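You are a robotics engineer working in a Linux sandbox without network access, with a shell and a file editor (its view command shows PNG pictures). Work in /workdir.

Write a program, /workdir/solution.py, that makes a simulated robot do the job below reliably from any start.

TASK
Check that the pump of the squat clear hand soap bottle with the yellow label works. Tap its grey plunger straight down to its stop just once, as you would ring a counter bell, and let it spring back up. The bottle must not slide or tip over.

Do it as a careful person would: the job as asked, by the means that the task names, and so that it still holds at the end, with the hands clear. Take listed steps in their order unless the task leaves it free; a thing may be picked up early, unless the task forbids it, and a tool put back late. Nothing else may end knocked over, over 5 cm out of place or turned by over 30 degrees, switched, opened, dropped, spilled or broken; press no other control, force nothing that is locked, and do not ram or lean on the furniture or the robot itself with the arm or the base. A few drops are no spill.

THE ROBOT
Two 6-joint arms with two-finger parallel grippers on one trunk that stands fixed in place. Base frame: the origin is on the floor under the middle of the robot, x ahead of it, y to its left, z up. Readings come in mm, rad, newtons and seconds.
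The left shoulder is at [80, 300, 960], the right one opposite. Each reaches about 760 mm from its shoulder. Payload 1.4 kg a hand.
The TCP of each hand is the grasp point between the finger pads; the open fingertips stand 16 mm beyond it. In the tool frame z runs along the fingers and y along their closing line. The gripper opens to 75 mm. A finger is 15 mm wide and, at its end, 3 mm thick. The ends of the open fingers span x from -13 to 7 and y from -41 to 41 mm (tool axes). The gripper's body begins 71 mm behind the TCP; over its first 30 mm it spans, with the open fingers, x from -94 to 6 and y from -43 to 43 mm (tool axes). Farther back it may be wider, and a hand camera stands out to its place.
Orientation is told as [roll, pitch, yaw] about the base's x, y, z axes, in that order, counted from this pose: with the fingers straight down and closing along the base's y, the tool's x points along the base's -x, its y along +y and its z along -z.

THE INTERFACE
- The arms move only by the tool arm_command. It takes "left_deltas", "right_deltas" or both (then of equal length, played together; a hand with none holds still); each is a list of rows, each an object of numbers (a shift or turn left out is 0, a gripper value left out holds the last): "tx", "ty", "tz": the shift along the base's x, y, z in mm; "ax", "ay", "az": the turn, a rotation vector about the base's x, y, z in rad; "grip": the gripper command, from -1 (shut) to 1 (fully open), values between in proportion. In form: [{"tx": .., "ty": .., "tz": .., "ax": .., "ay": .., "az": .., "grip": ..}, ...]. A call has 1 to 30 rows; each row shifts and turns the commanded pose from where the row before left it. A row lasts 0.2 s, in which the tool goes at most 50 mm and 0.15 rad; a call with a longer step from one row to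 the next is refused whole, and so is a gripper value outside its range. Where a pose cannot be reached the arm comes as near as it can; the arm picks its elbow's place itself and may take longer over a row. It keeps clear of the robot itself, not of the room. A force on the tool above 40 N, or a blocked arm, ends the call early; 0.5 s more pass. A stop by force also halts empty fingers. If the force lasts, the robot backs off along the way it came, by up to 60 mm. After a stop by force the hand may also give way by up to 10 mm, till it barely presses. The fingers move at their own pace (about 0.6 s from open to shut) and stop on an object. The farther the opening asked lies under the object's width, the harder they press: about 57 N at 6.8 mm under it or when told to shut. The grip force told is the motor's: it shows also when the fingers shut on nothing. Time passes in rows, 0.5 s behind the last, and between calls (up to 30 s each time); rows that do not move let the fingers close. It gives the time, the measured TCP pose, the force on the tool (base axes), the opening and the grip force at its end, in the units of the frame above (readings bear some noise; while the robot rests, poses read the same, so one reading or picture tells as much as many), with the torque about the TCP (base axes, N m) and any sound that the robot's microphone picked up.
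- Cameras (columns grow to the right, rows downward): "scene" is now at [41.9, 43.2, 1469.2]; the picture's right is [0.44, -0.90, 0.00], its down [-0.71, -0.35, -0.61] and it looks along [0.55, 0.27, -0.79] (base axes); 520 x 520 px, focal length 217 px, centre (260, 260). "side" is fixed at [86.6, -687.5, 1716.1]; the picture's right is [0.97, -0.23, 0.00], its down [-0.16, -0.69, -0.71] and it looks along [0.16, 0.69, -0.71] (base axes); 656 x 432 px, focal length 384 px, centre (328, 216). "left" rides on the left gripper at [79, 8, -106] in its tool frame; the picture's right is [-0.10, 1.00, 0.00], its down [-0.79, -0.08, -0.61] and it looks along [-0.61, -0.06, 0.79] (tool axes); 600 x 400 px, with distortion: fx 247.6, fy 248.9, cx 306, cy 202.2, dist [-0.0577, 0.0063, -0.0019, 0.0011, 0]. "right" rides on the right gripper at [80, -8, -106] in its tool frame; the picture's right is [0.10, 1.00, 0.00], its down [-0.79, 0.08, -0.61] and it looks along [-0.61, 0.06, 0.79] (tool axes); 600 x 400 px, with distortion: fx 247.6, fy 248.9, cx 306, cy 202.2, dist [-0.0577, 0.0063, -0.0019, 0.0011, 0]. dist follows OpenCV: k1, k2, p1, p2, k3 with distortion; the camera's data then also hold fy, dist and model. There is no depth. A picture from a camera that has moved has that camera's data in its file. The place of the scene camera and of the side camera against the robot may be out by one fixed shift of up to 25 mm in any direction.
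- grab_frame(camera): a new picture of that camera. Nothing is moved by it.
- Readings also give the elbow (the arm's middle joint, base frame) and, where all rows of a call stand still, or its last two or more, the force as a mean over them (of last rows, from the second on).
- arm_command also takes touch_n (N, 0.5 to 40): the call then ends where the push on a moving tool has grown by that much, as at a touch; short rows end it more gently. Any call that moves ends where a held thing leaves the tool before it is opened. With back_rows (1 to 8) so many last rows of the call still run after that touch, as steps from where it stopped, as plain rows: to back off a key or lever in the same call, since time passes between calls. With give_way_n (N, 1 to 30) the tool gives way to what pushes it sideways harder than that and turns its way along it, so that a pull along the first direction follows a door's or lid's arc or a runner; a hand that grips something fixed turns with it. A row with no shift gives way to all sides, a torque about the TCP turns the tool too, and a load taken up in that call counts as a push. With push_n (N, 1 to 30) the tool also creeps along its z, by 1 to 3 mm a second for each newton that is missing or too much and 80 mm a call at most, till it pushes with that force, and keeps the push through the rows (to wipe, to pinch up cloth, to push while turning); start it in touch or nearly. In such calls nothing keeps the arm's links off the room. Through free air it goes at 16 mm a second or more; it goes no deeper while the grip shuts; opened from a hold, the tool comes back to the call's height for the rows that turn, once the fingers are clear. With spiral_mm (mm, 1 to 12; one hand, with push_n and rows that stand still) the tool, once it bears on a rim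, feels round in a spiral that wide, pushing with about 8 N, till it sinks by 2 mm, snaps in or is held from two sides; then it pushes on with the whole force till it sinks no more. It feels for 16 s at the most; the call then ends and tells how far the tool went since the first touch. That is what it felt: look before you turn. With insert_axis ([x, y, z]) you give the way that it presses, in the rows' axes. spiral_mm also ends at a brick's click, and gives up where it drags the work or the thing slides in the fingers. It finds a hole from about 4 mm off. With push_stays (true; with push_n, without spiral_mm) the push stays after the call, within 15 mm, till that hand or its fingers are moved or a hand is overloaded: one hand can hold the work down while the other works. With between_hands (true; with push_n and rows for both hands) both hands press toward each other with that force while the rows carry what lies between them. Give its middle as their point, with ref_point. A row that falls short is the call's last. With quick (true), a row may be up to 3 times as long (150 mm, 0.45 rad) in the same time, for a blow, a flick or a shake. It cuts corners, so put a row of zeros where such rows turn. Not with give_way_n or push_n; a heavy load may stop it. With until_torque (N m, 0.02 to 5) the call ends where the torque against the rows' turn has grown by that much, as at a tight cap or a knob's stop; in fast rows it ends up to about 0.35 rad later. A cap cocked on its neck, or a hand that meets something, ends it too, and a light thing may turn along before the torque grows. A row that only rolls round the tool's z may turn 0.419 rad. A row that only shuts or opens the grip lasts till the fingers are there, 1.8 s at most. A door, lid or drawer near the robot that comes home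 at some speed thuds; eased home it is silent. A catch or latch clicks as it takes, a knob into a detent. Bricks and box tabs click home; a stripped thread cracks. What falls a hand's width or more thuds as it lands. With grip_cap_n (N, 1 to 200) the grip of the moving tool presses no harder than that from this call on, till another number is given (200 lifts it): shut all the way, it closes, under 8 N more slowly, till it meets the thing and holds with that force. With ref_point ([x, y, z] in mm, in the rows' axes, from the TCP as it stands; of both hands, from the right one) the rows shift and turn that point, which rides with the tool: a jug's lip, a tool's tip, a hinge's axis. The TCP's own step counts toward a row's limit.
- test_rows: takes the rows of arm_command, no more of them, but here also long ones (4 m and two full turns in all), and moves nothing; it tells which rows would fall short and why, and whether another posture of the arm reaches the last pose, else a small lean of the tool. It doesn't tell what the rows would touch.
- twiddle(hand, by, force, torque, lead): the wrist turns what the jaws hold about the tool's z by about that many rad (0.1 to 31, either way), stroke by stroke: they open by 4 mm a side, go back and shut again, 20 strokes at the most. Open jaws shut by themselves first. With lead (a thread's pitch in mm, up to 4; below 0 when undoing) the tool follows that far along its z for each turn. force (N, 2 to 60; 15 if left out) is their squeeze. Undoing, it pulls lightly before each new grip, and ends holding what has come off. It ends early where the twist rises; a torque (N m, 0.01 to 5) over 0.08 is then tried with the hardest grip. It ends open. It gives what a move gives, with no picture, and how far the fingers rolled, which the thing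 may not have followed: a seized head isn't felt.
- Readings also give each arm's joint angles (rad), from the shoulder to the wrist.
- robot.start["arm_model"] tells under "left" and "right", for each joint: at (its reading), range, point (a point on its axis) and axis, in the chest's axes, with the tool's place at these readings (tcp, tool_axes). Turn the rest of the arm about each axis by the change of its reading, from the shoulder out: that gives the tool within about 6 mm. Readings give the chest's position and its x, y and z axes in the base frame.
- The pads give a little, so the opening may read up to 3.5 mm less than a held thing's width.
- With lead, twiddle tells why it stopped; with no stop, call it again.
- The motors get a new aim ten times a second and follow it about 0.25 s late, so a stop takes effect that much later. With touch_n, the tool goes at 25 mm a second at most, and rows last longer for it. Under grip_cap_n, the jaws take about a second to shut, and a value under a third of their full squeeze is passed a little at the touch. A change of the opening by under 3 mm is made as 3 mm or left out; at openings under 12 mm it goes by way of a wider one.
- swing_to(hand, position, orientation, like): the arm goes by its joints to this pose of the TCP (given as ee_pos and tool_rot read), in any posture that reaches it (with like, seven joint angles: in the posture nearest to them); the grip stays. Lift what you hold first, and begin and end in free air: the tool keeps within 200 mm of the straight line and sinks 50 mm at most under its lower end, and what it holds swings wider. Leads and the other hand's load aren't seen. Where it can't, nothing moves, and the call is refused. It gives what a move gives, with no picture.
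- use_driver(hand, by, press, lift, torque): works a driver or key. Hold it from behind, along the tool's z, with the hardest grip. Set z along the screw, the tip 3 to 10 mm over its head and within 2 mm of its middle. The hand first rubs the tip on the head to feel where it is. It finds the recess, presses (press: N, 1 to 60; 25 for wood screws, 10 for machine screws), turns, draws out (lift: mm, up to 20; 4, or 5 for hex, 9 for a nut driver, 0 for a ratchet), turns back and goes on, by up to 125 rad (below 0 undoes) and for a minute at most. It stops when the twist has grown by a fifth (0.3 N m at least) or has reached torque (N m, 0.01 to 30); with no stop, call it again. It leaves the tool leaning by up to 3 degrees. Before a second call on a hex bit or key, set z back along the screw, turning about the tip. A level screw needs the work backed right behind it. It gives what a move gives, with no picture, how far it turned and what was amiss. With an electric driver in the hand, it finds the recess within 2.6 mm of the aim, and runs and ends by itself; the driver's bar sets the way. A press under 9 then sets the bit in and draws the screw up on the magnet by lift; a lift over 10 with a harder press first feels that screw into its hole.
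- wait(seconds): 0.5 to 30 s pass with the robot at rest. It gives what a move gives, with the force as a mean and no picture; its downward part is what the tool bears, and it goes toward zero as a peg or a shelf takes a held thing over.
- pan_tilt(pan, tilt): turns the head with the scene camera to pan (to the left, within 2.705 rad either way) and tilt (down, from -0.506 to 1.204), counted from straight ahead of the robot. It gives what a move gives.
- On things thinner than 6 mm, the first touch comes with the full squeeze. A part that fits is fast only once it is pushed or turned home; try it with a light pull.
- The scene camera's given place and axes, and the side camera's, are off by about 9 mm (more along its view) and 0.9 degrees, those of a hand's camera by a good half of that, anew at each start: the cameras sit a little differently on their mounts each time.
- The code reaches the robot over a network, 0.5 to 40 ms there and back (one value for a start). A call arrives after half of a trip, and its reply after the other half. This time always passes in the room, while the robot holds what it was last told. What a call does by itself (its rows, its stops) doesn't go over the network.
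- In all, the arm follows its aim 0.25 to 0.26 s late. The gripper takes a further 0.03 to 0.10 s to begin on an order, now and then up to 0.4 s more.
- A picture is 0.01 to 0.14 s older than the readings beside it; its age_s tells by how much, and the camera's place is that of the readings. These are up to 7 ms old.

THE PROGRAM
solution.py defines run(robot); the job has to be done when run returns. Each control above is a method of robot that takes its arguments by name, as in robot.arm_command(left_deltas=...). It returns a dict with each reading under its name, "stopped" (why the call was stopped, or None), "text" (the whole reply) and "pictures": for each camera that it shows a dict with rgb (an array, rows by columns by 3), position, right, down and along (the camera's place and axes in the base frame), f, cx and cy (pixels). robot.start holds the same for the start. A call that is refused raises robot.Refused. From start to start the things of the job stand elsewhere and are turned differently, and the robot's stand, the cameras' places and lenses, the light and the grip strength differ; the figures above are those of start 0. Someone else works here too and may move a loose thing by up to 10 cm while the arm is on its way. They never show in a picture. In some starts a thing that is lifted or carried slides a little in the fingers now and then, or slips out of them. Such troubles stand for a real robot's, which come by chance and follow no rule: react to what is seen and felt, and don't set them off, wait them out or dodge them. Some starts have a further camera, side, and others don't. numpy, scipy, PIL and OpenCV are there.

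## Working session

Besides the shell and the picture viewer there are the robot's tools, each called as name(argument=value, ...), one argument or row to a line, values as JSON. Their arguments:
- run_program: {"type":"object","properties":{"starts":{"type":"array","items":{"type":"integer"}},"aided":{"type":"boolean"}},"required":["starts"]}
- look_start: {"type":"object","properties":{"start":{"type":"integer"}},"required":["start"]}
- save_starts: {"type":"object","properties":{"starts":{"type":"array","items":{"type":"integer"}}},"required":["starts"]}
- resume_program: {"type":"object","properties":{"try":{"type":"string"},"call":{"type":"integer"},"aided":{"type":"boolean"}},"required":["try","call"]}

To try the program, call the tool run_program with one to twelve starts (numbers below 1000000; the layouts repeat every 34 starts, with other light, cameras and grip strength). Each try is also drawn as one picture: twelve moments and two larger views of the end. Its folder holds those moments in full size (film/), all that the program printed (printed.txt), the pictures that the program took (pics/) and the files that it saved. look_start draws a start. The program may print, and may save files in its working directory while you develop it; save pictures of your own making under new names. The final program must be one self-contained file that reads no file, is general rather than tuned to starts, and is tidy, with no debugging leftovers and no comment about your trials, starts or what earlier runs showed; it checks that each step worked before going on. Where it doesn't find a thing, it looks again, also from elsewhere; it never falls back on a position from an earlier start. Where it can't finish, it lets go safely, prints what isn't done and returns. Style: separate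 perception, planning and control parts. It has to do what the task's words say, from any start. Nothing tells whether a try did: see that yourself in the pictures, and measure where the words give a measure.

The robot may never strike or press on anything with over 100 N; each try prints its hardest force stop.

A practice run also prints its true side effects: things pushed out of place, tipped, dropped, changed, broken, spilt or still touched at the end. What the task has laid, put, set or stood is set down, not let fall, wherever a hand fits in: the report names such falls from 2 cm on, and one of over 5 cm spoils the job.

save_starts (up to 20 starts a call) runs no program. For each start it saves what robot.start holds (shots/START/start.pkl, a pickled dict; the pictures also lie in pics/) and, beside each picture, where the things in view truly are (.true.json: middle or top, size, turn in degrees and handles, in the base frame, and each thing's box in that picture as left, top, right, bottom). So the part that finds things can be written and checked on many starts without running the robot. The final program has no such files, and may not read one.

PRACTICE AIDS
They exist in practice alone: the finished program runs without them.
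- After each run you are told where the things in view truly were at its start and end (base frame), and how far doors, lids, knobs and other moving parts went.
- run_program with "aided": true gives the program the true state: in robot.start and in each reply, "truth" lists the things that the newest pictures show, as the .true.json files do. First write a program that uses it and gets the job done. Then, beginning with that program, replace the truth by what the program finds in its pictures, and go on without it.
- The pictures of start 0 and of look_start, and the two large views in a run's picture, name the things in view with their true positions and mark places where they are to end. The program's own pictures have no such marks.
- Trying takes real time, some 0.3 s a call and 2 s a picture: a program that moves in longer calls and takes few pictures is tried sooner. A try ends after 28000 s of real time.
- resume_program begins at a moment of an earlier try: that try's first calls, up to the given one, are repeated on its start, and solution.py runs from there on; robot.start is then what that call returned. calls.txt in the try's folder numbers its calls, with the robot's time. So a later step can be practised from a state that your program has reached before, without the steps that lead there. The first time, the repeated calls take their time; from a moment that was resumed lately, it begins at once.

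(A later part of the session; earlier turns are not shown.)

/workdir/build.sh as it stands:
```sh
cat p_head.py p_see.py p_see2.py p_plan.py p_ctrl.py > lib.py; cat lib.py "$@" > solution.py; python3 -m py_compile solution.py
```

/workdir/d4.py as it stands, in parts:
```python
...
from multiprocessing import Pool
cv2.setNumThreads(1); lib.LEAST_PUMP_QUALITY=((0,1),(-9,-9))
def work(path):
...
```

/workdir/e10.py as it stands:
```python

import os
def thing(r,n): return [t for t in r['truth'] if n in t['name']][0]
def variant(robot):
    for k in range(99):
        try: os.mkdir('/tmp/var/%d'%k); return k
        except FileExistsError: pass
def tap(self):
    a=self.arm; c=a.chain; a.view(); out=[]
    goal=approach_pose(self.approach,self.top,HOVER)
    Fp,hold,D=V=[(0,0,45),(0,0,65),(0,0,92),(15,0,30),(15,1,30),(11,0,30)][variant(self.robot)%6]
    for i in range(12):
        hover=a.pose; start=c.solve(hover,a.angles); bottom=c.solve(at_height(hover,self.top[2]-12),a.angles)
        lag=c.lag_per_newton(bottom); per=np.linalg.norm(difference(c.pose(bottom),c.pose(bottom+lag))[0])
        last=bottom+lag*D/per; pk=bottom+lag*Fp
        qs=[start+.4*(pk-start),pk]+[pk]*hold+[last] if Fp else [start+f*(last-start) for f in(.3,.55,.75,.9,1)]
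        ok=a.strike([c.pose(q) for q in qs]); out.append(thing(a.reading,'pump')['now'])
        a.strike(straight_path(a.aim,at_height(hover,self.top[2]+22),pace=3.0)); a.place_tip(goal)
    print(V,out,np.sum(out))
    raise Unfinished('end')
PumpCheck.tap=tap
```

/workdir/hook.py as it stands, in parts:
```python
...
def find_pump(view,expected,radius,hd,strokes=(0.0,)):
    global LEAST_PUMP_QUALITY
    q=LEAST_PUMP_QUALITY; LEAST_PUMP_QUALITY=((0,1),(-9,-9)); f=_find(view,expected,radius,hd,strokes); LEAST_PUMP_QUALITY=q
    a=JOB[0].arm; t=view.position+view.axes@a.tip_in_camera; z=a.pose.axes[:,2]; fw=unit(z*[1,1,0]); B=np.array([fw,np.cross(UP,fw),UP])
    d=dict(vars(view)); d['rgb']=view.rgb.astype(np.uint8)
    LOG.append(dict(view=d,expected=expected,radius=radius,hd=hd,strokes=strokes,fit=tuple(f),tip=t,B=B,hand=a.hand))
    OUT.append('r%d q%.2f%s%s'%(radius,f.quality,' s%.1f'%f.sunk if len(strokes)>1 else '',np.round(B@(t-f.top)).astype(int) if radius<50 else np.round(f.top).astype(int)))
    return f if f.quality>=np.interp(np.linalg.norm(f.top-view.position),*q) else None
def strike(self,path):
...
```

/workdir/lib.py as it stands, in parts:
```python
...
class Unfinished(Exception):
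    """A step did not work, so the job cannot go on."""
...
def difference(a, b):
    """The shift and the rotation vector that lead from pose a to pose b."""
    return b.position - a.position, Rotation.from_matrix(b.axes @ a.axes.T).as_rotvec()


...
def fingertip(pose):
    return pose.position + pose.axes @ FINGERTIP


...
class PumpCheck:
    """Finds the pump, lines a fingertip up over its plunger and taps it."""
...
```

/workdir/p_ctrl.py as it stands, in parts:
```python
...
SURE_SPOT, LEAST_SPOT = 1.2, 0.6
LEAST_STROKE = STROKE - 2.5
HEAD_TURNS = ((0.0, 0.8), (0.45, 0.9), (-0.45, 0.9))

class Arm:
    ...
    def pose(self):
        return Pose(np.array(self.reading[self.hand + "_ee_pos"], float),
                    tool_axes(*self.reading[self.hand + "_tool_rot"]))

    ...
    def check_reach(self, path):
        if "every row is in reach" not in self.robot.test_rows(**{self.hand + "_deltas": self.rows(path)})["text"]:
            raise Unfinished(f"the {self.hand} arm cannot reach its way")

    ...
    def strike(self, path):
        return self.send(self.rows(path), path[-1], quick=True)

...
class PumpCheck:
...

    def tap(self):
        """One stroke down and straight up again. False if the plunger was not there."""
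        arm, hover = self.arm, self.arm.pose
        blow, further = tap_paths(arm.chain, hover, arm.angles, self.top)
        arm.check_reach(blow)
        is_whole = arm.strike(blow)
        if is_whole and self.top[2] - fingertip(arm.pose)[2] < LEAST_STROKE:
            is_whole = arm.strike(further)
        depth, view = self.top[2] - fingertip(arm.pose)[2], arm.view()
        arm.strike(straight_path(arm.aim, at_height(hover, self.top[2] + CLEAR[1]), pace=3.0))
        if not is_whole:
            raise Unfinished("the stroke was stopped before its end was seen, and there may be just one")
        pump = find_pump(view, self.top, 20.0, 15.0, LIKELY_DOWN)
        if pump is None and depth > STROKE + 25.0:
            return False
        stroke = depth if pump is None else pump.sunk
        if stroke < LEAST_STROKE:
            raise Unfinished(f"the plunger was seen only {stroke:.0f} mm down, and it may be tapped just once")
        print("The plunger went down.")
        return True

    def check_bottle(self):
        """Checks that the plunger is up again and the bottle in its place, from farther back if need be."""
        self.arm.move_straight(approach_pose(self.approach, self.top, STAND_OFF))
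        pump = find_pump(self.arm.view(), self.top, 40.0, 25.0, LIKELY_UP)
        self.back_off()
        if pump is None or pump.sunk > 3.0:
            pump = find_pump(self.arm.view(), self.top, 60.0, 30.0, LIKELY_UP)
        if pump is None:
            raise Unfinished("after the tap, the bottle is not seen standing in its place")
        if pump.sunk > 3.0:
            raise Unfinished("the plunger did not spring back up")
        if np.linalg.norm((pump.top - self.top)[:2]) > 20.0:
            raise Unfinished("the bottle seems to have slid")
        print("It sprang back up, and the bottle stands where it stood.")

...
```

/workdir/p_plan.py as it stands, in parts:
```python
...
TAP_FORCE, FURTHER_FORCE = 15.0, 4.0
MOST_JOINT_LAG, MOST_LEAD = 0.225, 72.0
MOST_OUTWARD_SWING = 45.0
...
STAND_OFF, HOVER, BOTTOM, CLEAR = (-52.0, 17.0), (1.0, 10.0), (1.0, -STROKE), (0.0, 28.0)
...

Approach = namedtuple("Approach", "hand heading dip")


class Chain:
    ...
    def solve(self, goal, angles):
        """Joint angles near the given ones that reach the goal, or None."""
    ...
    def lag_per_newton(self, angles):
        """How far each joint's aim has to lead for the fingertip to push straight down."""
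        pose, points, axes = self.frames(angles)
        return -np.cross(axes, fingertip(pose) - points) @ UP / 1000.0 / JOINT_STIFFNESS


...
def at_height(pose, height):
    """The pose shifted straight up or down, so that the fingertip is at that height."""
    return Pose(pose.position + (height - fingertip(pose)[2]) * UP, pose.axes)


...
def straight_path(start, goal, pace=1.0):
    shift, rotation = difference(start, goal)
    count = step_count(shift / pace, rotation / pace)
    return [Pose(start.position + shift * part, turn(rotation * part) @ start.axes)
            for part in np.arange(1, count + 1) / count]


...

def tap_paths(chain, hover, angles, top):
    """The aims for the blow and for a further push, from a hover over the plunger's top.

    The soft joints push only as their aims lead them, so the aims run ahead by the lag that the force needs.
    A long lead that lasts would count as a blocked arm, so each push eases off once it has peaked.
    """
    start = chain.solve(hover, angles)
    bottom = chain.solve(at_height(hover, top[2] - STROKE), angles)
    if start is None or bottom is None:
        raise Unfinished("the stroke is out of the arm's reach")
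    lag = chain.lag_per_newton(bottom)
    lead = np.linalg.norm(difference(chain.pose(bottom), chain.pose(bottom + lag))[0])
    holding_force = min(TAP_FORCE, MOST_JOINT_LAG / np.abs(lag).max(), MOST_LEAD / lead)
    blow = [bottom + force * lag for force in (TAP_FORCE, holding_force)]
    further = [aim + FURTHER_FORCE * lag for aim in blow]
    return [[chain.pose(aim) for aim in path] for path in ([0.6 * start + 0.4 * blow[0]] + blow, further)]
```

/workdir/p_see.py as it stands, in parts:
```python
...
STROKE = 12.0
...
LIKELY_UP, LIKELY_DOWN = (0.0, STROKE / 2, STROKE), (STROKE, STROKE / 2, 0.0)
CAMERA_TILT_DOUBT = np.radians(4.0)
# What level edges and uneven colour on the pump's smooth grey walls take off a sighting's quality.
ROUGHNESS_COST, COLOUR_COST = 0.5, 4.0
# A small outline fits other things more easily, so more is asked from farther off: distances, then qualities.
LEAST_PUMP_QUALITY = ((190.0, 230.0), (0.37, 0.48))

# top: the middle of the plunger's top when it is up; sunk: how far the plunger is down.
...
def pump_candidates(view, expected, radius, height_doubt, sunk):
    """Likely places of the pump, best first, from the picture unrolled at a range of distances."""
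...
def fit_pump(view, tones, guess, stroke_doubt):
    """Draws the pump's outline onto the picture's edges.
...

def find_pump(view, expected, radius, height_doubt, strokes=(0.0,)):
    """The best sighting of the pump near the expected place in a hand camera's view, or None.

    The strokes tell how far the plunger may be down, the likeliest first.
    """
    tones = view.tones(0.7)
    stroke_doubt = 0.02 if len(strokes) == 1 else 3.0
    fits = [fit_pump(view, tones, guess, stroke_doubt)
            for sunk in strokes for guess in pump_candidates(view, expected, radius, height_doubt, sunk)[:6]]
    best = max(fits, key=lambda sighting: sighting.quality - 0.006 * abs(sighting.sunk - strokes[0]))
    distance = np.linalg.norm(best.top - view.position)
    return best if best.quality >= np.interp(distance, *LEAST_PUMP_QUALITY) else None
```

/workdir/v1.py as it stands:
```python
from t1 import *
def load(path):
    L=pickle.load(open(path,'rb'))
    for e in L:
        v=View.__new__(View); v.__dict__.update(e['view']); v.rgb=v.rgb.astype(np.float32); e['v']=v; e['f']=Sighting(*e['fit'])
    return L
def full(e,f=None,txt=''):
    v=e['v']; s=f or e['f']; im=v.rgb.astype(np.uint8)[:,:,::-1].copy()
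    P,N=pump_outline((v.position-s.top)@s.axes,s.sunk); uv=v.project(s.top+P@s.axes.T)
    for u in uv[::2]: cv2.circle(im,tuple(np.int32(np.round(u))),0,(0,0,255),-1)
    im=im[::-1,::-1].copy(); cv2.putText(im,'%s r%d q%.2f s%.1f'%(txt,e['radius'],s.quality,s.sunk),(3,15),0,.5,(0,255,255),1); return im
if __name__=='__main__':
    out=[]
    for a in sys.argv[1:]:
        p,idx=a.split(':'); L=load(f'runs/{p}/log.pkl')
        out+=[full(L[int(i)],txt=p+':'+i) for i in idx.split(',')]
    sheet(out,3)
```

run_program(
  starts=[6,40,74,108,142,176],
  aided=true,
)

```text
start 6: the program ran to its end; ended at 91 s after 164 calls; force stops 0; side effects: spilled 20 ml or g; something was spilt; picture: runs/018_start6/film.png
truly, at the start (base frame, mm): grey hand soap pump middle [643.0, 19.0, 1074.0], slid to -0.0 (shut 0.0, open 12.0); hand soap bottle middle [645.0, 20.0, 980.0], turned -76.0 degrees; odds drawer middle [507.0, 174.0, 748.0], slid to 0.0 (shut 0.0, open 400.0); utensil drawer middle [507.0, -373.0, 748.0], slid to 0.0 (shut 0.0, open 400.0)
truly, at the end (base frame, mm): grey hand soap pump middle [642.0, 19.0, 1074.0], slid to -0.0 (shut 0.0, open 12.0); hand soap bottle middle [645.0, 20.0, 980.0], turned -75.0 degrees; utensil drawer middle [507.0, -373.0, 748.0], slid to 0.0 (shut 0.0, open 400.0)
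truly, parts that move: grey hand soap pump slides from 0 (shut) to 12 (open) mm: -0 at the start, -0 to 6.1 on the way, -0 at the end; odds drawer slides from 0 (shut) to 400 (open) mm: 0 at the start, 0 to 0 on the way, 0 at the end; utensil drawer slides from 0 (shut) to 400 (open) mm: 0 at the start, 0 to 0 on the way, 0 at the end
(15, 0, 30) [4.7, 5.6, 5.0, 5.8, 4.2, 5.3, 6.1, 4.9, 6.0, 3.9, 4.2, 4.2] 59.900000000000006
Not done: end

start 40: the program ran to its end; ended at 97 s after 156 calls; force stops 0; side effects: spilled 18 ml or g; something was spilt; picture: runs/018_start40/film.png
truly, at the start (base frame, mm): grey hand soap pump middle [643.0, 19.0, 1074.0], slid to -0.0 (shut 0.0, open 12.0); hand soap bottle middle [645.0, 20.0, 980.0], turned -76.0 degrees; odds drawer middle [507.0, 174.0, 748.0], slid to 0.0 (shut 0.0, open 400.0); utensil drawer middle [507.0, -373.0, 748.0], slid to 0.0 (shut 0.0, open 400.0)
truly, at the end (base frame, mm): grey hand soap pump middle [643.0, 19.0, 1074.0], slid to -0.0 (shut 0.0, open 12.0); hand soap bottle middle [645.0, 20.0, 980.0], turned -75.0 degrees; utensil drawer middle [507.0, -373.0, 748.0], slid to 0.0 (shut 0.0, open 400.0)
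truly, parts that move: grey hand soap pump slides from 0 (shut) to 12 (open) mm: -0 at the start, -0 to 12 on the way, -0 at the end; odds drawer slides from 0 (shut) to 400 (open) mm: 0 at the start, 0 to 0 on the way, 0 at the end; utensil drawer slides from 0 (shut) to 400 (open) mm: 0 at the start, 0 to 0 on the way, 0 at the end
(0, 0, 92) [12.0, 12.0, 12.0, 12.0, 12.0, 12.0, 12.0, 12.0, 12.0, 12.0, 12.0, 12.0] 144.0
Not done: end

start 74: the program ran to its end; ended at 89 s after 156 calls; force stops 0; side effects: spilled 25 ml or g; something was spilt; picture: runs/018_start74/film.png
truly, at the start (base frame, mm): grey hand soap pump middle [643.0, 19.0, 1074.0], slid to -0.0 (shut 0.0, open 12.0); hand soap bottle middle [645.0, 20.0, 980.0], turned -76.0 degrees; odds drawer middle [507.0, 174.0, 748.0], slid to 0.0 (shut 0.0, open 400.0); utensil drawer middle [507.0, -373.0, 748.0], slid to 0.0 (shut 0.0, open 400.0)
truly, at the end (base frame, mm): grey hand soap pump middle [643.0, 19.0, 1074.0], slid to -0.0 (shut 0.0, open 12.0); hand soap bottle middle [645.0, 20.0, 980.0], turned -75.0 degrees; utensil drawer middle [507.0, -373.0, 748.0], slid to 0.0 (shut 0.0, open 400.0)
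truly, parts that move: grey hand soap pump slides from 0 (shut) to 12 (open) mm: -0 at the start, -0 to 5.5 on the way, -0 at the end; odds drawer slides from 0 (shut) to 400 (open) mm: 0 at the start, 0 to 0 on the way, 0 at the end; utensil drawer slides from 0 (shut) to 400 (open) mm: 0 at the start, 0 to 0 on the way, 0 at the end
(11, 0, 30) [5.2, 4.5, 4.4, 3.4, 5.5, 5.5, 4.0, 4.8, 4.8, 3.5, 4.2, 4.4] 54.199999999999996
Not done: end

start 108: the program ran to its end; ended at 94 s after 160 calls; force stops 0; side effects: spilled 15 ml or g; something was spilt; picture: runs/018_start108/film.png
truly, at the start (base frame, mm): grey hand soap pump middle [643.0, 19.0, 1074.0], slid to -0.0 (shut 0.0, open 12.0); hand soap bottle middle [645.0, 20.0, 980.0], turned -76.0 degrees; odds drawer middle [507.0, 174.0, 748.0], slid to 0.0 (shut 0.0, open 400.0); utensil drawer middle [507.0, -373.0, 748.0], slid to 0.0 (shut 0.0, open 400.0)
truly, at the end (base frame, mm): grey hand soap pump middle [643.0, 19.0, 1074.0], slid to -0.0 (shut 0.0, open 12.0); hand soap bottle middle [645.0, 20.0, 980.0], turned -75.0 degrees; utensil drawer middle [507.0, -373.0, 748.0], slid to 0.0 (shut 0.0, open 400.0)
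truly, parts that move: grey hand soap pump slides from 0 (shut) to 12 (open) mm: -0 at the start, -0 to 9.5 on the way, -0 at the end; odds drawer slides from 0 (shut) to 400 (open) mm: 0 at the start, 0 to 0 on the way, 0 at the end; utensil drawer slides from 0 (shut) to 400 (open) mm: 0 at the start, 0 to 0 on the way, 0 at the end
(0, 0, 65) [8.7, 8.9, 9.5, 8.6, 8.6, 8.0, 8.9, 8.5, 8.6, 9.0, 8.0, 8.7] 104.0
Not done: end

start 142: the program ran to its end; ended at 90 s after 154 calls; force stops 0; side effects: spilled 12 ml or g; something was spilt; picture: runs/018_start142/film.png
truly, at the start (base frame, mm): grey hand soap pump middle [643.0, 19.0, 1074.0], slid to -0.0 (shut 0.0, open 12.0); hand soap bottle middle [645.0, 20.0, 980.0], turned -76.0 degrees; odds drawer middle [507.0, 174.0, 748.0], slid to 0.0 (shut 0.0, open 400.0); utensil drawer middle [507.0, -373.0, 748.0], slid to 0.0 (shut 0.0, open 400.0)
truly, at the end (base frame, mm): grey hand soap pump middle [643.0, 19.0, 1074.0], slid to -0.0 (shut 0.0, open 12.0); hand soap bottle middle [645.0, 20.0, 980.0], turned -76.0 degrees; utensil drawer middle [507.0, -373.0, 748.0], slid to 0.0 (shut 0.0, open 400.0)
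truly, parts that move: grey hand soap pump slides from 0 (shut) to 12 (open) mm: -0 at the start, -0 to 6.7 on the way, -0 at the end; odds drawer slides from 0 (shut) to 400 (open) mm: 0 at the start, 0 to 0 on the way, 0 at the end; utensil drawer slides from 0 (shut) to 400 (open) mm: 0 at the start, 0 to 0 on the way, 0 at the end
(0, 0, 45) [6.7, 6.7, 6.6, 5.8, 6.3, 6.7, 6.1, 6.5, 6.4, 6.4, 6.6, 6.7] 77.5
Not done: end

start 176: the program ran to its end; ended at 74 s after 112 calls; force stops 0; side effects: spilled 19 ml or g; something was spilt; picture: runs/018_start176/film.png
truly, at the start (base frame, mm): grey hand soap pump middle [643.0, 19.0, 1074.0], slid to -0.0 (shut 0.0, open 12.0); hand soap bottle middle [645.0, 20.0, 980.0], turned -76.0 degrees; odds drawer middle [507.0, 174.0, 748.0], slid to 0.0 (shut 0.0, open 400.0); utensil drawer middle [507.0, -373.0, 748.0], slid to 0.0 (shut 0.0, open 400.0)
truly, at the end (base frame, mm): grey hand soap pump middle [642.0, 19.0, 1074.0], slid to -0.0 (shut 0.0, open 12.0); hand soap bottle middle [645.0, 20.0, 980.0], turned -75.0 degrees; utensil drawer middle [507.0, -373.0, 748.0], slid to 0.0 (shut 0.0, open 400.0)
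truly, parts that move: grey hand soap pump slides from 0 (shut) to 12 (open) mm: -0 at the start, -0 to 6 on the way, -0 at the end; odds drawer slides from 0 (shut) to 400 (open) mm: 0 at the start, 0 to 0 on the way, 0 at the end; utensil drawer slides from 0 (shut) to 400 (open) mm: 0 at the start, 0 to 0 on the way, 0 at the end
(15, 1, 30) [4.8, 4.4, 5.1, 5.4, 4.8, 3.7, 5.1, 6.0, 5.8, 5.2, 6.0, 5.7] 62.0
Not done: end
```

```bash
cd /workdir && rm -rf /tmp/var/* && sed -i 's/\[(0,0,45),(0,0,65),(0,0,92),(15,0,30),(15,1,30),(11,0,30)\]\[variant(self.robot)%6\]/[(15,0,30),(9,0,30),(0,0,70),(12,0,30)][variant(self.robot)%4]/' e10.py && sh build.sh e10.py
```

```text
(no output)
```

run_program(
  starts=[40,40,40,40],
  aided=true,
)

```text
start 40: the program ran to its end; ended at 85 s after 146 calls; force stops 0; side effects: spilled 21 ml or g; something was spilt; picture: runs/019_start40/film.png
truly, at the start (base frame, mm): grey hand soap pump middle [643.0, 19.0, 1074.0], slid to -0.0 (shut 0.0, open 12.0); hand soap bottle middle [645.0, 20.0, 980.0], turned -76.0 degrees; odds drawer middle [507.0, 174.0, 748.0], slid to 0.0 (shut 0.0, open 400.0); utensil drawer middle [507.0, -373.0, 748.0], slid to 0.0 (shut 0.0, open 400.0)
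truly, at the end (base frame, mm): grey hand soap pump middle [642.0, 19.0, 1074.0], slid to -0.0 (shut 0.0, open 12.0); hand soap bottle middle [645.0, 20.0, 980.0], turned -75.0 degrees; utensil drawer middle [507.0, -373.0, 748.0], slid to 0.0 (shut 0.0, open 400.0)
truly, parts that move: grey hand soap pump slides from 0 (shut) to 12 (open) mm: -0 at the start, -0 to 5.9 on the way, -0 at the end; odds drawer slides from 0 (shut) to 400 (open) mm: 0 at the start, 0 to 0 on the way, 0 at the end; utensil drawer slides from 0 (shut) to 400 (open) mm: 0 at the start, 0 to 0 on the way, 0 at the end
(15, 0, 30) [3.4, 5.5, 4.6, 4.7, 4.0, 5.9, 5.3, 4.4, 5.2, 4.7, 5.5, 4.6] 57.80000000000001
Not done: end
```

```bash
cd /workdir && python3 - <<'EOF'
s=open('p_plan.py').read()
i=s.index('def tap_paths')
s=s[:i]+'''def plan_tap(chain, hover, angles, top):
    """The aims for the tap, from a hover over the plunger's top.

    The soft joints push only as their aims lead them, so the aims run ahead by the lag that the force needs.
    A long lead that lasts would count as a blocked arm, so each push eases off after its peak. A plunger that
    is then still down by the eased force's share of its stroke was at its stop under the whole force.
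    """
    start = chain.solve(hover, angles)
    bottom = chain.solve(at_height(hover, top[2] - STROKE), angles)
    if start is None or bottom is None:
        raise Unfinished("the stroke is out of the arm's reach")
    lag = chain.lag_per_newton(bottom)
    lead = np.linalg.norm(difference(chain.pose(bottom), chain.pose(bottom + lag))[0])
    eased_force = min(0.8 * TAP_FORCE, MOST_JOINT_LAG / np.abs(lag).max(), MOST_LEAD / lead)
    push = [bottom + force * lag for force in (TAP_FORCE, TAP_FORCE, eased_force)]
    return Tap(blow=[chain.pose(aim) for aim in [0.6 * start + 0.4 * push[0]] + push],
               further=[chain.pose(aim + FURTHER_FORCE * lag) for aim in push],
               least_depth=STROKE * eased_force / TAP_FORCE)
'''
s=s.replace("MOST_JOINT_LAG, MOST_LEAD = 0.225, 72.0","MOST_JOINT_LAG, MOST_LEAD = 0.225, 76.0")
s=s.replace('''Approach = namedtuple("Approach", "hand heading dip")
''','''Approach = namedtuple("Approach", "hand heading dip")
Tap = namedtuple("Tap", "blow further least_depth")
''')
open('p_plan.py','w').write(s)
s=open('p_ctrl.py').read()
s=s.replace("LEAST_STROKE = STROKE - 2.5\n","")
i=s.index('    def tap(self)'); j=s.index('    def check_bottle')
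s=s[:i]+'''    def tap(self):
        """One stroke down and straight up again. False if the plunger was not there."""
        arm, hover = self.arm, self.arm.pose
        tap = plan_tap(arm.chain, hover, arm.angles, self.top)
        arm.check_reach(tap.blow)
        is_whole = arm.strike(tap.blow)
        if is_whole and self.top[2] - fingertip(arm.pose)[2] < tap.least_depth:
            is_whole = arm.strike(tap.further)
        depth, view = self.top[2] - fingertip(arm.pose)[2], arm.view()
        arm.strike(straight_path(arm.aim, at_height(hover, self.top[2] + CLEAR[1]), pace=3.0))
        if not is_whole:
            raise Unfinished("the stroke was stopped before its end was seen, and there may be just one")
        pump = find_pump(view, self.top, 20.0, 15.0, LIKELY_DOWN)
        if pump is None and depth > STROKE + 25.0:
            return False
        if pump is not None:
            depth = pump.sunk + SUNK_DOUBT
        if depth < tap.least_depth:
            raise Unfinished("the plunger was not seen to reach its stop, and it may be tapped just once")
        print("The plunger went down to its stop.")
        return True

'''+s[j:]
s=s.replace("pump.sunk > 3.0","pump.sunk > 2 * SUNK_DOUBT")
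open('p_ctrl.py','w').write(s)
s=open('p_see.py').read()
s=s.replace("CAMERA_TILT_DOUBT = np.radians(4.0)\n","CAMERA_TILT_DOUBT, SUNK_DOUBT = np.radians(4.0), 1.5\n")
open('p_see.py','w').write(s)
EOF
sh build.sh hook.py; cat planmap.py; time python3 planmap.py 1
```

```text
import pickle,json,time,sys,numpy as np
from lib import *
st=pickle.load(open(f'shots/{sys.argv[1]}/start.pkl','rb'));ch={h:Chain(st,h) for h in('left','right')}
for h,c in ch.items(): print(h,c.is_easy(c.solve(raised_pose(c,np.array([0,0,1084.])),c.home)))
ys=range(300,-301,-75); print('    ',''.join('%10d'%y for y in ys))
for x in (340,380,420,480,560,620,660,700,740):
    line='%4d'%x
    for y in ys:
        top=np.array([x,y,1084.]); ap=choose_approach(ch,{h:c.tool.position for h,c in ch.items()},top)
        if ap is None: line+='         -'; continue
        c=ch[ap.hand]; q=c.solve(approach_pose(ap,top,HOVER),c.home)
        line+=' %s%+4d/%2d%s'%(ap.hand[0],np.degrees(c.outward*(ap.heading-c.bearing(top))),np.abs(c.lag_per_newton(q)*1000).max(),'f' if ap.dip<0.1 else ' ')
    print(line,flush=True)Traceback (most recent call last):
  File "/workdir/planmap.py", line 4, in <module>
    for h,c in ch.items(): print(h,c.is_easy(c.solve(raised_pose(c,np.array([0,0,1084.])),c.home)))
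                                                     ~~~~~~~~~~~^^^^^^^^^^^^^^^^^^^^^^^^^
TypeError: raised_pose() takes 1 positional argument but 2 were given

real	0m0.648s
user	0m0.663s
sys	0m0.079s
```

run_program(
  starts=[34,42,74,50,53,75,44,47],
)

```text
start 34: the program ran to its end; ended at 42 s after 38 calls; force stops 0; side effects: none; picture: runs/020_start34/film.png
truly, at the start (base frame, mm): grey hand soap pump middle [380.0, 193.0, 1074.0], slid to -0.0 (shut 0.0, open 12.0); hand soap bottle middle [378.0, 192.0, 980.0], turned 113.0 degrees; odds drawer middle [507.0, 174.0, 748.0], slid to 0.0 (shut 0.0, open 400.0); utensil drawer middle [507.0, -373.0, 748.0], slid to 0.0 (shut 0.0, open 400.0)
truly, at the end (base frame, mm): grey hand soap pump middle [380.0, 193.0, 1074.0], slid to -0.0 (shut 0.0, open 12.0); hand soap bottle middle [378.0, 192.0, 980.0], turned 113.0 degrees; odds drawer middle [507.0, 174.0, 748.0], slid to 0.0 (shut 0.0, open 400.0)
truly, parts that move: grey hand soap pump slides from 0 (shut) to 12 (open) mm: -0 at the start, -0 to 11.6 on the way, -0 at the end; odds drawer slides from 0 (shut) to 400 (open) mm: 0 at the start, 0 to 0 on the way, 0 at the end; utensil drawer slides from 0 (shut) to 400 (open) mm: 0 at the start, 0 to 0 on the way, 0 at the end
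The plunger went down to its stop.
It sprang back up, and the bottle stands where it stood.
r160 q0.79[ 383  182 1073] | r30 q0.53[-53   7  12] | r30 q0.52[-3 -1 11] | r30 q0.57[ 2  0 10] | HIT r hd108 n4 d14.1 xy[ 1.1 -0.6] Fz9 | up 1.00s | r20 q0.50 s11.8[  2   1 -10] | r40 q0.55 s0.6[-47  -4   9]

start 42: the program ran to its end; ended at 35 s after 34 calls; force stops 0; side effects: none; picture: runs/020_start42/film.png
truly, at the start (base frame, mm): grey hand soap pump middle [464.0, -98.0, 1074.0], slid to -0.0 (shut 0.0, open 12.0); hand soap bottle middle [465.0, -96.0, 980.0], turned -16.0 degrees; odds drawer middle [507.0, 174.0, 748.0], slid to 0.0 (shut 0.0, open 400.0); utensil drawer middle [507.0, -373.0, 748.0], slid to 0.0 (shut 0.0, open 400.0)
truly, at the end (base frame, mm): grey hand soap pump middle [464.0, -98.0, 1074.0], slid to -0.0 (shut 0.0, open 12.0); hand soap bottle middle [465.0, -96.0, 980.0], turned -17.0 degrees; odds drawer middle [507.0, 174.0, 748.0], slid to 0.0 (shut 0.0, open 400.0)
truly, parts that move: grey hand soap pump slides from 0 (shut) to 12 (open) mm: -0 at the start, -0 to 12 on the way, -0 at the end; odds drawer slides from 0 (shut) to 400 (open) mm: 0 at the start, 0 to 0 on the way, 0 at the end; utensil drawer slides from 0 (shut) to 400 (open) mm: 0 at the start, 0 to 0 on the way, 0 at the end
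The plunger went down to its stop.
It sprang back up, and the bottle stands where it stood.
r160 q0.71[ 467 -101 1067] | r30 q0.63[-61  -5  15] | r30 q0.70[-1 -1  8] | r30 q0.59[ 2  0 12] | HIT r hd-22 n4 d12.4 xy[-0.6  2.4] Fz14 | up 0.90s | r20 q0.59 s11.7[ -1   1 -11] | r40 q0.64 s0.1[-50   3  18]

start 74: the program ran to its end; ended at 42 s after 53 calls; force stops 0; side effects: none; picture: runs/020_start74/film.png
truly, at the start (base frame, mm): grey hand soap pump middle [643.0, 19.0, 1074.0], slid to -0.0 (shut 0.0, open 12.0); hand soap bottle middle [645.0, 20.0, 980.0], turned -76.0 degrees; odds drawer middle [507.0, 174.0, 748.0], slid to 0.0 (shut 0.0, open 400.0); utensil drawer middle [507.0, -373.0, 748.0], slid to 0.0 (shut 0.0, open 400.0)
truly, at the end (base frame, mm): grey hand soap pump middle [643.0, 19.0, 1074.0], slid to -0.0 (shut 0.0, open 12.0); hand soap bottle middle [645.0, 20.0, 980.0], turned -76.0 degrees; utensil drawer middle [507.0, -373.0, 748.0], slid to 0.0 (shut 0.0, open 400.0)
truly, parts that move: grey hand soap pump slides from 0 (shut) to 12 (open) mm: -0 at the start, -0 to 10.2 on the way, -0 at the end; odds drawer slides from 0 (shut) to 400 (open) mm: 0 at the start, 0 to 0 on the way, 0 at the end; utensil drawer slides from 0 (shut) to 400 (open) mm: 0 at the start, 0 to 0 on the way, 0 at the end
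The plunger went down to its stop.
It sprang back up, and the bottle stands where it stood.
r160 q0.63[ 642   22 1081] | r30 q0.55[-56   7  18] | r30 q0.52[ 0 -2 10] | r30 q0.53[1 0 2] | r30 q0.49[2 0 9] | HIT l hd16 n4 d12.3 xy[-1.5 -2.5] Fz5 | up 1.00s | r20 q0.64 s11.1[ 2  0 -9] | r40 q0.52 s-0.1[-50  -3   8]

start 50: the program ran to its end; ended at 36 s after 42 calls; force stops 0; side effects: none; picture: runs/020_start50/film.png
truly, at the start (base frame, mm): grey hand soap pump middle [583.0, 58.0, 1074.0], slid to -0.0 (shut 0.0, open 12.0); hand soap bottle middle [586.0, 58.0, 980.0], turned -94.0 degrees; utensil drawer middle [557.0, -373.0, 748.0], slid to 0.0 (shut 0.0, open 400.0); odds drawer middle [557.0, 174.0, 748.0], slid to 0.0 (shut 0.0, open 400.0)
truly, at the end (base frame, mm): grey hand soap pump middle [583.0, 58.0, 1074.0], slid to -0.0 (shut 0.0, open 12.0); hand soap bottle middle [586.0, 58.0, 980.0], turned -94.0 degrees; utensil drawer middle [557.0, -373.0, 748.0], slid to 0.0 (shut 0.0, open 400.0)
truly, parts that move: grey hand soap pump slides from 0 (shut) to 12 (open) mm: -0 at the start, -0 to 12 on the way, -0 at the end; utensil drawer slides from 0 (shut) to 400 (open) mm: 0 at the start, 0 to 0 on the way, 0 at the end; odds drawer slides from 0 (shut) to 400 (open) mm: 0 at the start, 0 to 0 on the way, 0 at the end
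The plunger went down to its stop.
It sprang back up, and the bottle stands where it stood.
r160 q0.63[ 583   50 1101] | r30 q0.50[-50   2  30] | r30 q0.58[-6 -5 10] | r30 q0.54[1 0 8] | HIT l hd26 n4 d15.6 xy[-2.4 -1.1] Fz10 | up 1.20s | r20 q0.53 s11.7[ -2   2 -10] | r40 q0.56 s1.1[-48   1  12]

start 53: the program ran to its end; ended at 36 s after 40 calls; force stops 0; side effects: none; picture: runs/020_start53/film.png
truly, at the start (base frame, mm): grey hand soap pump middle [526.0, 13.0, 1074.0], slid to -0.0 (shut 0.0, open 12.0); hand soap bottle middle [526.0, 15.0, 980.0], turned -8.0 degrees; odds drawer middle [507.0, 174.0, 748.0], slid to 0.0 (shut 0.0, open 400.0); utensil drawer middle [507.0, -373.0, 748.0], slid to 0.0 (shut 0.0, open 400.0)
truly, at the end (base frame, mm): grey hand soap pump middle [526.0, 13.0, 1074.0], slid to -0.0 (shut 0.0, open 12.0); hand soap bottle middle [526.0, 15.0, 980.0], turned -8.0 degrees; utensil drawer middle [507.0, -373.0, 748.0], slid to 0.0 (shut 0.0, open 400.0)
truly, parts that move: grey hand soap pump slides from 0 (shut) to 12 (open) mm: -0 at the start, -0 to 12 on the way, -0 at the end; odds drawer slides from 0 (shut) to 400 (open) mm: 0 at the start, 0 to 0 on the way, 0 at the end; utensil drawer slides from 0 (shut) to 400 (open) mm: 0 at the start, 0 to 0 on the way, 0 at the end
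The plunger went down to its stop.
It sprang back up, and the bottle stands where it stood.
r160 q0.71[ 527   21 1073] | r30 q0.66[-59   7  14] | r30 q0.64[-1 -1  5] | r30 q0.53[ 0 -1 10] | HIT l hd21 n4 d13.0 xy[-0.2 -2.5] Fz10 | up 1.00s | r20 q0.60 s12.7[  2   0 -11] | r40 q0.62 s0.5[-47  -5  11]

start 75: the program ran to its end; ended at 37 s after 40 calls; force stops 0; side effects: none; picture: runs/020_start75/film.png
truly, at the start (base frame, mm): grey hand soap pump middle [594.0, 47.0, 1074.0], slid to -0.0 (shut 0.0, open 12.0); hand soap bottle middle [596.0, 47.0, 980.0], turned -101.0 degrees; odds drawer middle [507.0, 174.0, 748.0], slid to 0.0 (shut 0.0, open 400.0); utensil drawer middle [507.0, -373.0, 748.0], slid to 0.0 (shut 0.0, open 400.0)
truly, at the end (base frame, mm): grey hand soap pump middle [594.0, 47.0, 1074.0], slid to -0.0 (shut 0.0, open 12.0); hand soap bottle middle [596.0, 47.0, 980.0], turned -101.0 degrees; utensil drawer middle [507.0, -373.0, 748.0], slid to 0.0 (shut 0.0, open 400.0)
truly, parts that move: grey hand soap pump slides from 0 (shut) to 12 (open) mm: -0 at the start, -0 to 12 on the way, -0 at the end; odds drawer slides from 0 (shut) to 400 (open) mm: 0 at the start, 0 to 0 on the way, 0 at the end; utensil drawer slides from 0 (shut) to 400 (open) mm: 0 at the start, 0 to 0 on the way, 0 at the end
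The plunger went down to its stop.
It sprang back up, and the bottle stands where it stood.
r160 q0.67[ 594   38 1105] | r30 q0.55[-45  -1  28] | r30 q0.58[-2 -2 12] | r30 q0.55[ 1 -1  9] | HIT l hd26 n4 d16.8 xy[-0.5 -1.9] Fz8 | up 0.90s | r20 q0.61 s12.6[ -1   0 -11] | r40 q0.66 s-0.0[-49  -1  10]

start 44: the program ran to its end; ended at 36 s after 40 calls; force stops 0; side effects: none; picture: runs/020_start44/film.png
truly, at the start (base frame, mm): grey hand soap pump middle [566.0, 13.0, 1074.0], slid to -0.0 (shut 0.0, open 12.0); hand soap bottle middle [567.0, 15.0, 980.0], turned -24.0 degrees; utensil drawer middle [707.0, -373.0, 748.0], slid to 0.0 (shut 0.0, open 400.0); odds drawer middle [707.0, 174.0, 748.0], slid to 0.0 (shut 0.0, open 400.0)
truly, at the end (base frame, mm): grey hand soap pump middle [566.0, 13.0, 1074.0], slid to -0.0 (shut 0.0, open 12.0); hand soap bottle middle [567.0, 15.0, 980.0], turned -24.0 degrees; odds drawer middle [707.0, 174.0, 748.0], slid to 0.0 (shut 0.0, open 400.0)
truly, parts that move: grey hand soap pump slides from 0 (shut) to 12 (open) mm: -0 at the start, -0 to 11.7 on the way, -0 at the end; utensil drawer slides from 0 (shut) to 400 (open) mm: 0 at the start, 0 to 0 on the way, 0 at the end; odds drawer slides from 0 (shut) to 400 (open) mm: 0 at the start, 0 to 0 on the way, 0 at the end
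The plunger went down to its stop.
It sprang back up, and the bottle stands where it stood.
r160 q0.74[ 565   10 1077] | r30 q0.61[-59  -8  17] | r30 q0.63[0 1 6] | r30 q0.59[ 1  1 10] | HIT r hd-20 n4 d13.5 xy[0.4 3.1] Fz8 | up 0.90s | r20 q0.57 s12.1[  2   2 -10] | r40 q0.63 s0.6[-49   5  11]

start 47: the program ran to its end; ended at 32 s after 36 calls; force stops 0; side effects: none; picture: runs/020_start47/film.png
truly, at the start (base frame, mm): grey hand soap pump middle [476.0, 79.0, 1074.0], slid to -0.0 (shut 0.0, open 12.0); hand soap bottle middle [474.0, 77.0, 980.0], turned 142.0 degrees; odds drawer middle [507.0, 174.0, 748.0], slid to 0.0 (shut 0.0, open 400.0); utensil drawer middle [507.0, -373.0, 748.0], slid to 0.0 (shut 0.0, open 400.0)
truly, at the end (base frame, mm): grey hand soap pump middle [476.0, 79.0, 1074.0], slid to -0.0 (shut 0.0, open 12.0); hand soap bottle middle [474.0, 77.0, 980.0], turned 142.0 degrees; utensil drawer middle [507.0, -373.0, 748.0], slid to 0.0 (shut 0.0, open 400.0)
truly, parts that move: grey hand soap pump slides from 0 (shut) to 12 (open) mm: -0 at the start, -0 to 12 on the way, -0 at the end; odds drawer slides from 0 (shut) to 400 (open) mm: 0 at the start, 0 to 0 on the way, 0 at the end; utensil drawer slides from 0 (shut) to 400 (open) mm: 0 at the start, 0 to 0 on the way, 0 at the end
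The plunger went down to its stop.
It sprang back up, and the bottle stands where it stood.
r160 q0.64[ 473   69 1090] | r30 q0.48[-55  -3  28] | r30 q0.63[ 1 -4  5] | r30 q0.56[ 1  0 11] | HIT l hd19 n4 d14.6 xy[-1.8 -0.3] Fz12 | up 1.00s | r20 q0.51 s11.1[ -3   2 -11] | r40 q0.54 s2.6[-44   0  18]
```

```bash
cd /workdir && sed -i 's/MOST_LEAD = 0.225, 76.0/MOST_LEAD = 0.225, 86.0/' p_plan.py && sh build.sh hook.py && sed -i 's/raised_pose(c,np.array(\[0,0,1084.\]))/raised_pose(c)/' planmap.py && time python3 planmap.py 1
```

```text
left True
right True
            300       225       150        75         0       -75      -150      -225      -300
 340 l  +0/24  r -52/13  r +52/12  r +48/13  l -44/13  l +48/13  l +52/12  l +52/13  l +44/17f
 380 l  +4/24  r -52/13  r +40/17  r +48/13  r +44/14  l +48/13  l +52/13  l +52/13  r  +4/24 
 420 l  +8/24  r -52/14f r -52/13  l +44/14  r +48/13  r +44/14  l +52/13  l +52/14f r  +8/24 
 480 l +44/14  l +44/14  l +48/13  l +48/13  r +52/12  r +48/13  r +48/13  r +44/14  r +44/14 
 560 l +48/13  l +48/13  l +52/12  l +52/13  r +52/13  r +52/13  r +52/12  r +48/13  r +48/13 
 620 l +52/13  l +52/13  l +52/13  l +52/13  r +52/14f r +52/13  r +52/13  r +52/13  r +52/13 
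 660 l +56/12  l +52/13  l +48/15  l +44/16  r +40/18f r +44/16  r +48/15  r +52/13  r +56/12 
 700 l +52/14f l +44/16  l +40/17  l +36/19f l +12/24  r +36/19f r +40/17  r +44/16  r +52/14f
 740 l +36/19f l +36/19f l +20/22  l +20/23f         - r +20/23f r +20/22  r +36/19f r +36/19f
real	1m3.164s
user	1m2.874s
sys	0m0.092s
```

run_program(
  starts=[74,108,142,176,210,48],
)

```text
start 74: the program ran to its end; ended at 35 s after 36 calls; force stops 0; side effects: none; picture: runs/021_start74/film.png
truly, at the start (base frame, mm): grey hand soap pump middle [643.0, 19.0, 1074.0], slid to -0.0 (shut 0.0, open 12.0); hand soap bottle middle [645.0, 20.0, 980.0], turned -76.0 degrees; odds drawer middle [507.0, 174.0, 748.0], slid to 0.0 (shut 0.0, open 400.0); utensil drawer middle [507.0, -373.0, 748.0], slid to 0.0 (shut 0.0, open 400.0)
truly, at the end (base frame, mm): grey hand soap pump middle [643.0, 19.0, 1074.0], slid to -0.0 (shut 0.0, open 12.0); hand soap bottle middle [645.0, 20.0, 980.0], turned -76.0 degrees; utensil drawer middle [507.0, -373.0, 748.0], slid to 0.0 (shut 0.0, open 400.0)
truly, parts that move: grey hand soap pump slides from 0 (shut) to 12 (open) mm: -0 at the start, -0 to 12 on the way, -0 at the end; odds drawer slides from 0 (shut) to 400 (open) mm: 0 at the start, 0 to 0 on the way, 0 at the end; utensil drawer slides from 0 (shut) to 400 (open) mm: 0 at the start, 0 to 0 on the way, 0 at the end
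The plunger went down to its stop.
It sprang back up, and the bottle stands where it stood.
r160 q0.62[ 642   22 1081] | r30 q0.52[-53   7  16] | r30 q0.64[-3 -2  9] | r30 q0.61[1 1 9] | HIT l hd18 n4 d15.2 xy[-0.8 -1.6] Fz8 | up 1.00s | r20 q0.59 s12.6[  1   1 -11] | r40 q0.51 s0.7[-48  -1   8]

start 108: the program ran to its end; ended at 37 s after 42 calls; force stops 0; side effects: none; picture: runs/021_start108/film.png
truly, at the start (base frame, mm): grey hand soap pump middle [643.0, 19.0, 1074.0], slid to -0.0 (shut 0.0, open 12.0); hand soap bottle middle [645.0, 20.0, 980.0], turned -76.0 degrees; odds drawer middle [507.0, 174.0, 748.0], slid to 0.0 (shut 0.0, open 400.0); utensil drawer middle [507.0, -373.0, 748.0], slid to 0.0 (shut 0.0, open 400.0)
truly, at the end (base frame, mm): grey hand soap pump middle [643.0, 19.0, 1074.0], slid to -0.0 (shut 0.0, open 12.0); hand soap bottle middle [645.0, 20.0, 980.0], turned -76.0 degrees; utensil drawer middle [507.0, -373.0, 748.0], slid to 0.0 (shut 0.0, open 400.0)
truly, parts that move: grey hand soap pump slides from 0 (shut) to 12 (open) mm: -0 at the start, -0 to 11.9 on the way, -0 at the end; odds drawer slides from 0 (shut) to 400 (open) mm: 0 at the start, 0 to 0 on the way, 0 at the end; utensil drawer slides from 0 (shut) to 400 (open) mm: 0 at the start, 0 to 0 on the way, 0 at the end
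The plunger went down to its stop.
It sprang back up, and the bottle stands where it stood.
r160 q0.50[ 643   21 1083] | r30 q0.50[-55   6  17] | r30 q0.44[-1 -2 16] | r30 q0.52[0 0 9] | HIT l hd18 n4 d15.2 xy[ 0.1 -3.4] Fz8 | up 0.90s | r20 q0.53 s12.6[  1  -1 -10] | r40 q0.53 s0.6[-46   1   8]

start 142: the program ran to its end; ended at 34 s after 34 calls; force stops 0; side effects: none; picture: runs/021_start142/film.png
truly, at the start (base frame, mm): grey hand soap pump middle [643.0, 19.0, 1074.0], slid to -0.0 (shut 0.0, open 12.0); hand soap bottle middle [645.0, 20.0, 980.0], turned -76.0 degrees; odds drawer middle [507.0, 174.0, 748.0], slid to 0.0 (shut 0.0, open 400.0); utensil drawer middle [507.0, -373.0, 748.0], slid to 0.0 (shut 0.0, open 400.0)
truly, at the end (base frame, mm): grey hand soap pump middle [643.0, 19.0, 1074.0], slid to -0.0 (shut 0.0, open 12.0); hand soap bottle middle [645.0, 20.0, 980.0], turned -76.0 degrees; utensil drawer middle [507.0, -373.0, 748.0], slid to 0.0 (shut 0.0, open 400.0)
truly, parts that move: grey hand soap pump slides from 0 (shut) to 12 (open) mm: -0 at the start, -0 to 11.8 on the way, -0 at the end; odds drawer slides from 0 (shut) to 400 (open) mm: 0 at the start, 0 to 0 on the way, 0 at the end; utensil drawer slides from 0 (shut) to 400 (open) mm: 0 at the start, 0 to 0 on the way, 0 at the end
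The plunger went down to its stop.
It sprang back up, and the bottle stands where it stood.
r160 q0.53[ 644   22 1081] | r30 q0.53[-56   5  16] | r30 q0.54[-1 -2 11] | r30 q0.61[1 0 8] | HIT l hd19 n4 d15.0 xy[-1.5 -4.7] Fz9 | up 0.90s | r20 q0.53 s11.5[  0  -1 -10] | r40 q0.62 s0.3[-46  -3   8]

start 176: the program ran to its end; ended at 33 s after 30 calls; force stops 0; side effects: none; picture: runs/021_start176/film.png
truly, at the start (base frame, mm): grey hand soap pump middle [643.0, 19.0, 1074.0], slid to -0.0 (shut 0.0, open 12.0); hand soap bottle middle [645.0, 20.0, 980.0], turned -76.0 degrees; odds drawer middle [507.0, 174.0, 748.0], slid to 0.0 (shut 0.0, open 400.0); utensil drawer middle [507.0, -373.0, 748.0], slid to 0.0 (shut 0.0, open 400.0)
truly, at the end (base frame, mm): grey hand soap pump middle [643.0, 19.0, 1074.0], slid to -0.0 (shut 0.0, open 12.0); hand soap bottle middle [645.0, 20.0, 980.0], turned -76.0 degrees; utensil drawer middle [507.0, -373.0, 748.0], slid to 0.0 (shut 0.0, open 400.0)
truly, parts that move: grey hand soap pump slides from 0 (shut) to 12 (open) mm: -0 at the start, -0 to 11.8 on the way, -0 at the end; odds drawer slides from 0 (shut) to 400 (open) mm: 0 at the start, 0 to 0 on the way, 0 at the end; utensil drawer slides from 0 (shut) to 400 (open) mm: 0 at the start, 0 to 0 on the way, 0 at the end
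The plunger went down to its stop.
It sprang back up, and the bottle stands where it stood.
r160 q0.61[ 647   20 1081] | r30 q0.64[-53   2  17] | r30 q0.64[-2 -2 10] | r30 q0.68[ 0 -1  9] | HIT l hd22 n4 d13.9 xy[-0.5 -2.6] Fz8 | up 1.00s | r20 q0.57 s12.7[  3  -2 -10] | r40 q0.61 s0.3[-48  -3   8]

start 210: the program ran to its end; ended at 31 s after 27 calls; force stops 0; side effects: none; picture: runs/021_start210/film.png
truly, at the start (base frame, mm): grey hand soap pump middle [643.0, 19.0, 1074.0], slid to -0.0 (shut 0.0, open 12.0); hand soap bottle middle [645.0, 20.0, 980.0], turned -76.0 degrees; odds drawer middle [507.0, 174.0, 748.0], slid to 0.0 (shut 0.0, open 400.0); utensil drawer middle [507.0, -373.0, 748.0], slid to 0.0 (shut 0.0, open 400.0)
truly, at the end (base frame, mm): grey hand soap pump middle [643.0, 19.0, 1074.0], slid to -0.0 (shut 0.0, open 12.0); hand soap bottle middle [645.0, 20.0, 980.0], turned -76.0 degrees; utensil drawer middle [507.0, -373.0, 748.0], slid to 0.0 (shut 0.0, open 400.0)
truly, parts that move: grey hand soap pump slides from 0 (shut) to 12 (open) mm: -0 at the start, -0 to 11.5 on the way, -0 at the end; odds drawer slides from 0 (shut) to 400 (open) mm: 0 at the start, 0 to 0 on the way, 0 at the end; utensil drawer slides from 0 (shut) to 400 (open) mm: 0 at the start, 0 to 0 on the way, 0 at the end
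The plunger went down to its stop.
It sprang back up, and the bottle stands where it stood.
r160 q0.52[ 642   23 1085] | r30 q0.49[-57   7  21] | r30 q0.52[ 0 -1 12] | HIT l hd16 n4 d13.3 xy[ 0.7 -2.3] Fz9 | up 0.90s | r20 q0.51 s12.6[ 2 -2 -9] | r40 q0.52 s0.6[-44  -2   6]

start 48: the program ran to its end; ended at 40 s after 40 calls; force stops 0; side effects: none; picture: runs/021_start48/film.png
truly, at the start (base frame, mm): grey hand soap pump middle [615.0, -7.0, 1074.0], slid to -0.0 (shut 0.0, open 12.0); hand soap bottle middle [615.0, -9.0, 980.0], turned 173.0 degrees; odds drawer middle [507.0, 174.0, 748.0], slid to 0.0 (shut 0.0, open 400.0); utensil drawer middle [507.0, -373.0, 748.0], slid to 0.0 (shut 0.0, open 400.0)
truly, at the end (base frame, mm): grey hand soap pump middle [615.0, -7.0, 1074.0], slid to -0.0 (shut 0.0, open 12.0); hand soap bottle middle [615.0, -9.0, 980.0], turned 172.0 degrees; odds drawer middle [507.0, 174.0, 748.0], slid to 0.0 (shut 0.0, open 400.0)
truly, parts that move: grey hand soap pump slides from 0 (shut) to 12 (open) mm: -0 at the start, -0 to 12 on the way, -0 at the end; odds drawer slides from 0 (shut) to 400 (open) mm: 0 at the start, 0 to 0 on the way, 0 at the end; utensil drawer slides from 0 (shut) to 400 (open) mm: 0 at the start, 0 to 0 on the way, 0 at the end
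The plunger went down to its stop.
It sprang back up, and the bottle stands where it stood.
r160 q0.80[ 616   -7 1087] | r30 q0.62[-57  -2  23] | r30 q0.64[-2  4 10] | r30 q0.68[ 1  0 12] | HIT r hd-20 n4 d15.2 xy[-0.4  2.1] Fz9 | up 1.00s | r20 q0.60 s11.7[ -1  -2 -11] | r40 q0.65 s-0.3[-50   0   9]
```

```bash
cd /workdir && python3 - <<'EOF'
s=open('p_see.py').read()
s=s.replace('''# A small outline fits other things more easily, so more is asked from farther off: distances, then qualities.
LEAST_PUMP_QUALITY = ((190.0, 230.0), (0.37, 0.48))
''','''LEAST_PUMP_MERIT = 0.37
''')
i=s.index('def find_pump')
s=s[:i]+'''def pump_merit(sighting, expected, expected_stroke):
    """The sighting's quality, less for being other than expected."""
    off_place = np.interp(np.linalg.norm(sighting.top - expected), (30.0, 70.0), (0.0, 0.1))
    return sighting.quality - off_place - 0.006 * abs(sighting.sunk - expected_stroke)


def find_pump(view, expected, radius, height_doubt, strokes=(0.0,)):
    """The best sighting of the pump near the expected place in a hand camera's view, or None.

    The strokes tell how far the plunger may be down, the likeliest first.
    """
    tones = view.tones(0.7)
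    stroke_doubt = 0.02 if len(strokes) == 1 else 3.0
    fits = [fit_pump(view, tones, guess, stroke_doubt)
            for sunk in strokes for guess in pump_candidates(view, expected, radius, height_doubt, sunk)[:6]]
    merits = [pump_merit(fit, expected, strokes[0]) for fit in fits]
    return fits[np.argmax(merits)] if max(merits) >= LEAST_PUMP_MERIT else None
'''
open('p_see.py','w').write(s)
s=open('hook.py').read()
s=s.replace("LEAST_PUMP_QUALITY=((0,1),(-9,-9));","LEAST_PUMP_QUALITY=-9;").replace("f.quality>=np.interp(np.linalg.norm(f.top-view.position),*q)","pump_merit(f,expected,strokes[0])>=q").replace("LEAST_PUMP_QUALITY","LEAST_PUMP_MERIT")
open('hook.py','w').write(s)
s=open('d4.py').read().replace("lib.LEAST_PUMP_QUALITY=((0,1),(-9,-9))","lib.LEAST_PUMP_MERIT=-9"); open('d4.py','w').write(s)
EOF
cat > f1.py <<'EOF'

_guesses=PumpCheck.guesses
def guesses(self):
    rng=np.random.default_rng(int(self.robot.start['pictures']['scene']['rgb'].sum())%99991); a=rng.uniform(0,6.283)
    for i,g in enumerate(_guesses(self)):
        if i==0: g=g+100*np.array([np.cos(a),np.sin(a),0])
        OUT.append('GUESS%s'%np.round(g).astype(int)); yield g
PumpCheck.guesses=guesses
EOF
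sh build.sh hook.py f1.py
```

```text
(no output)
```

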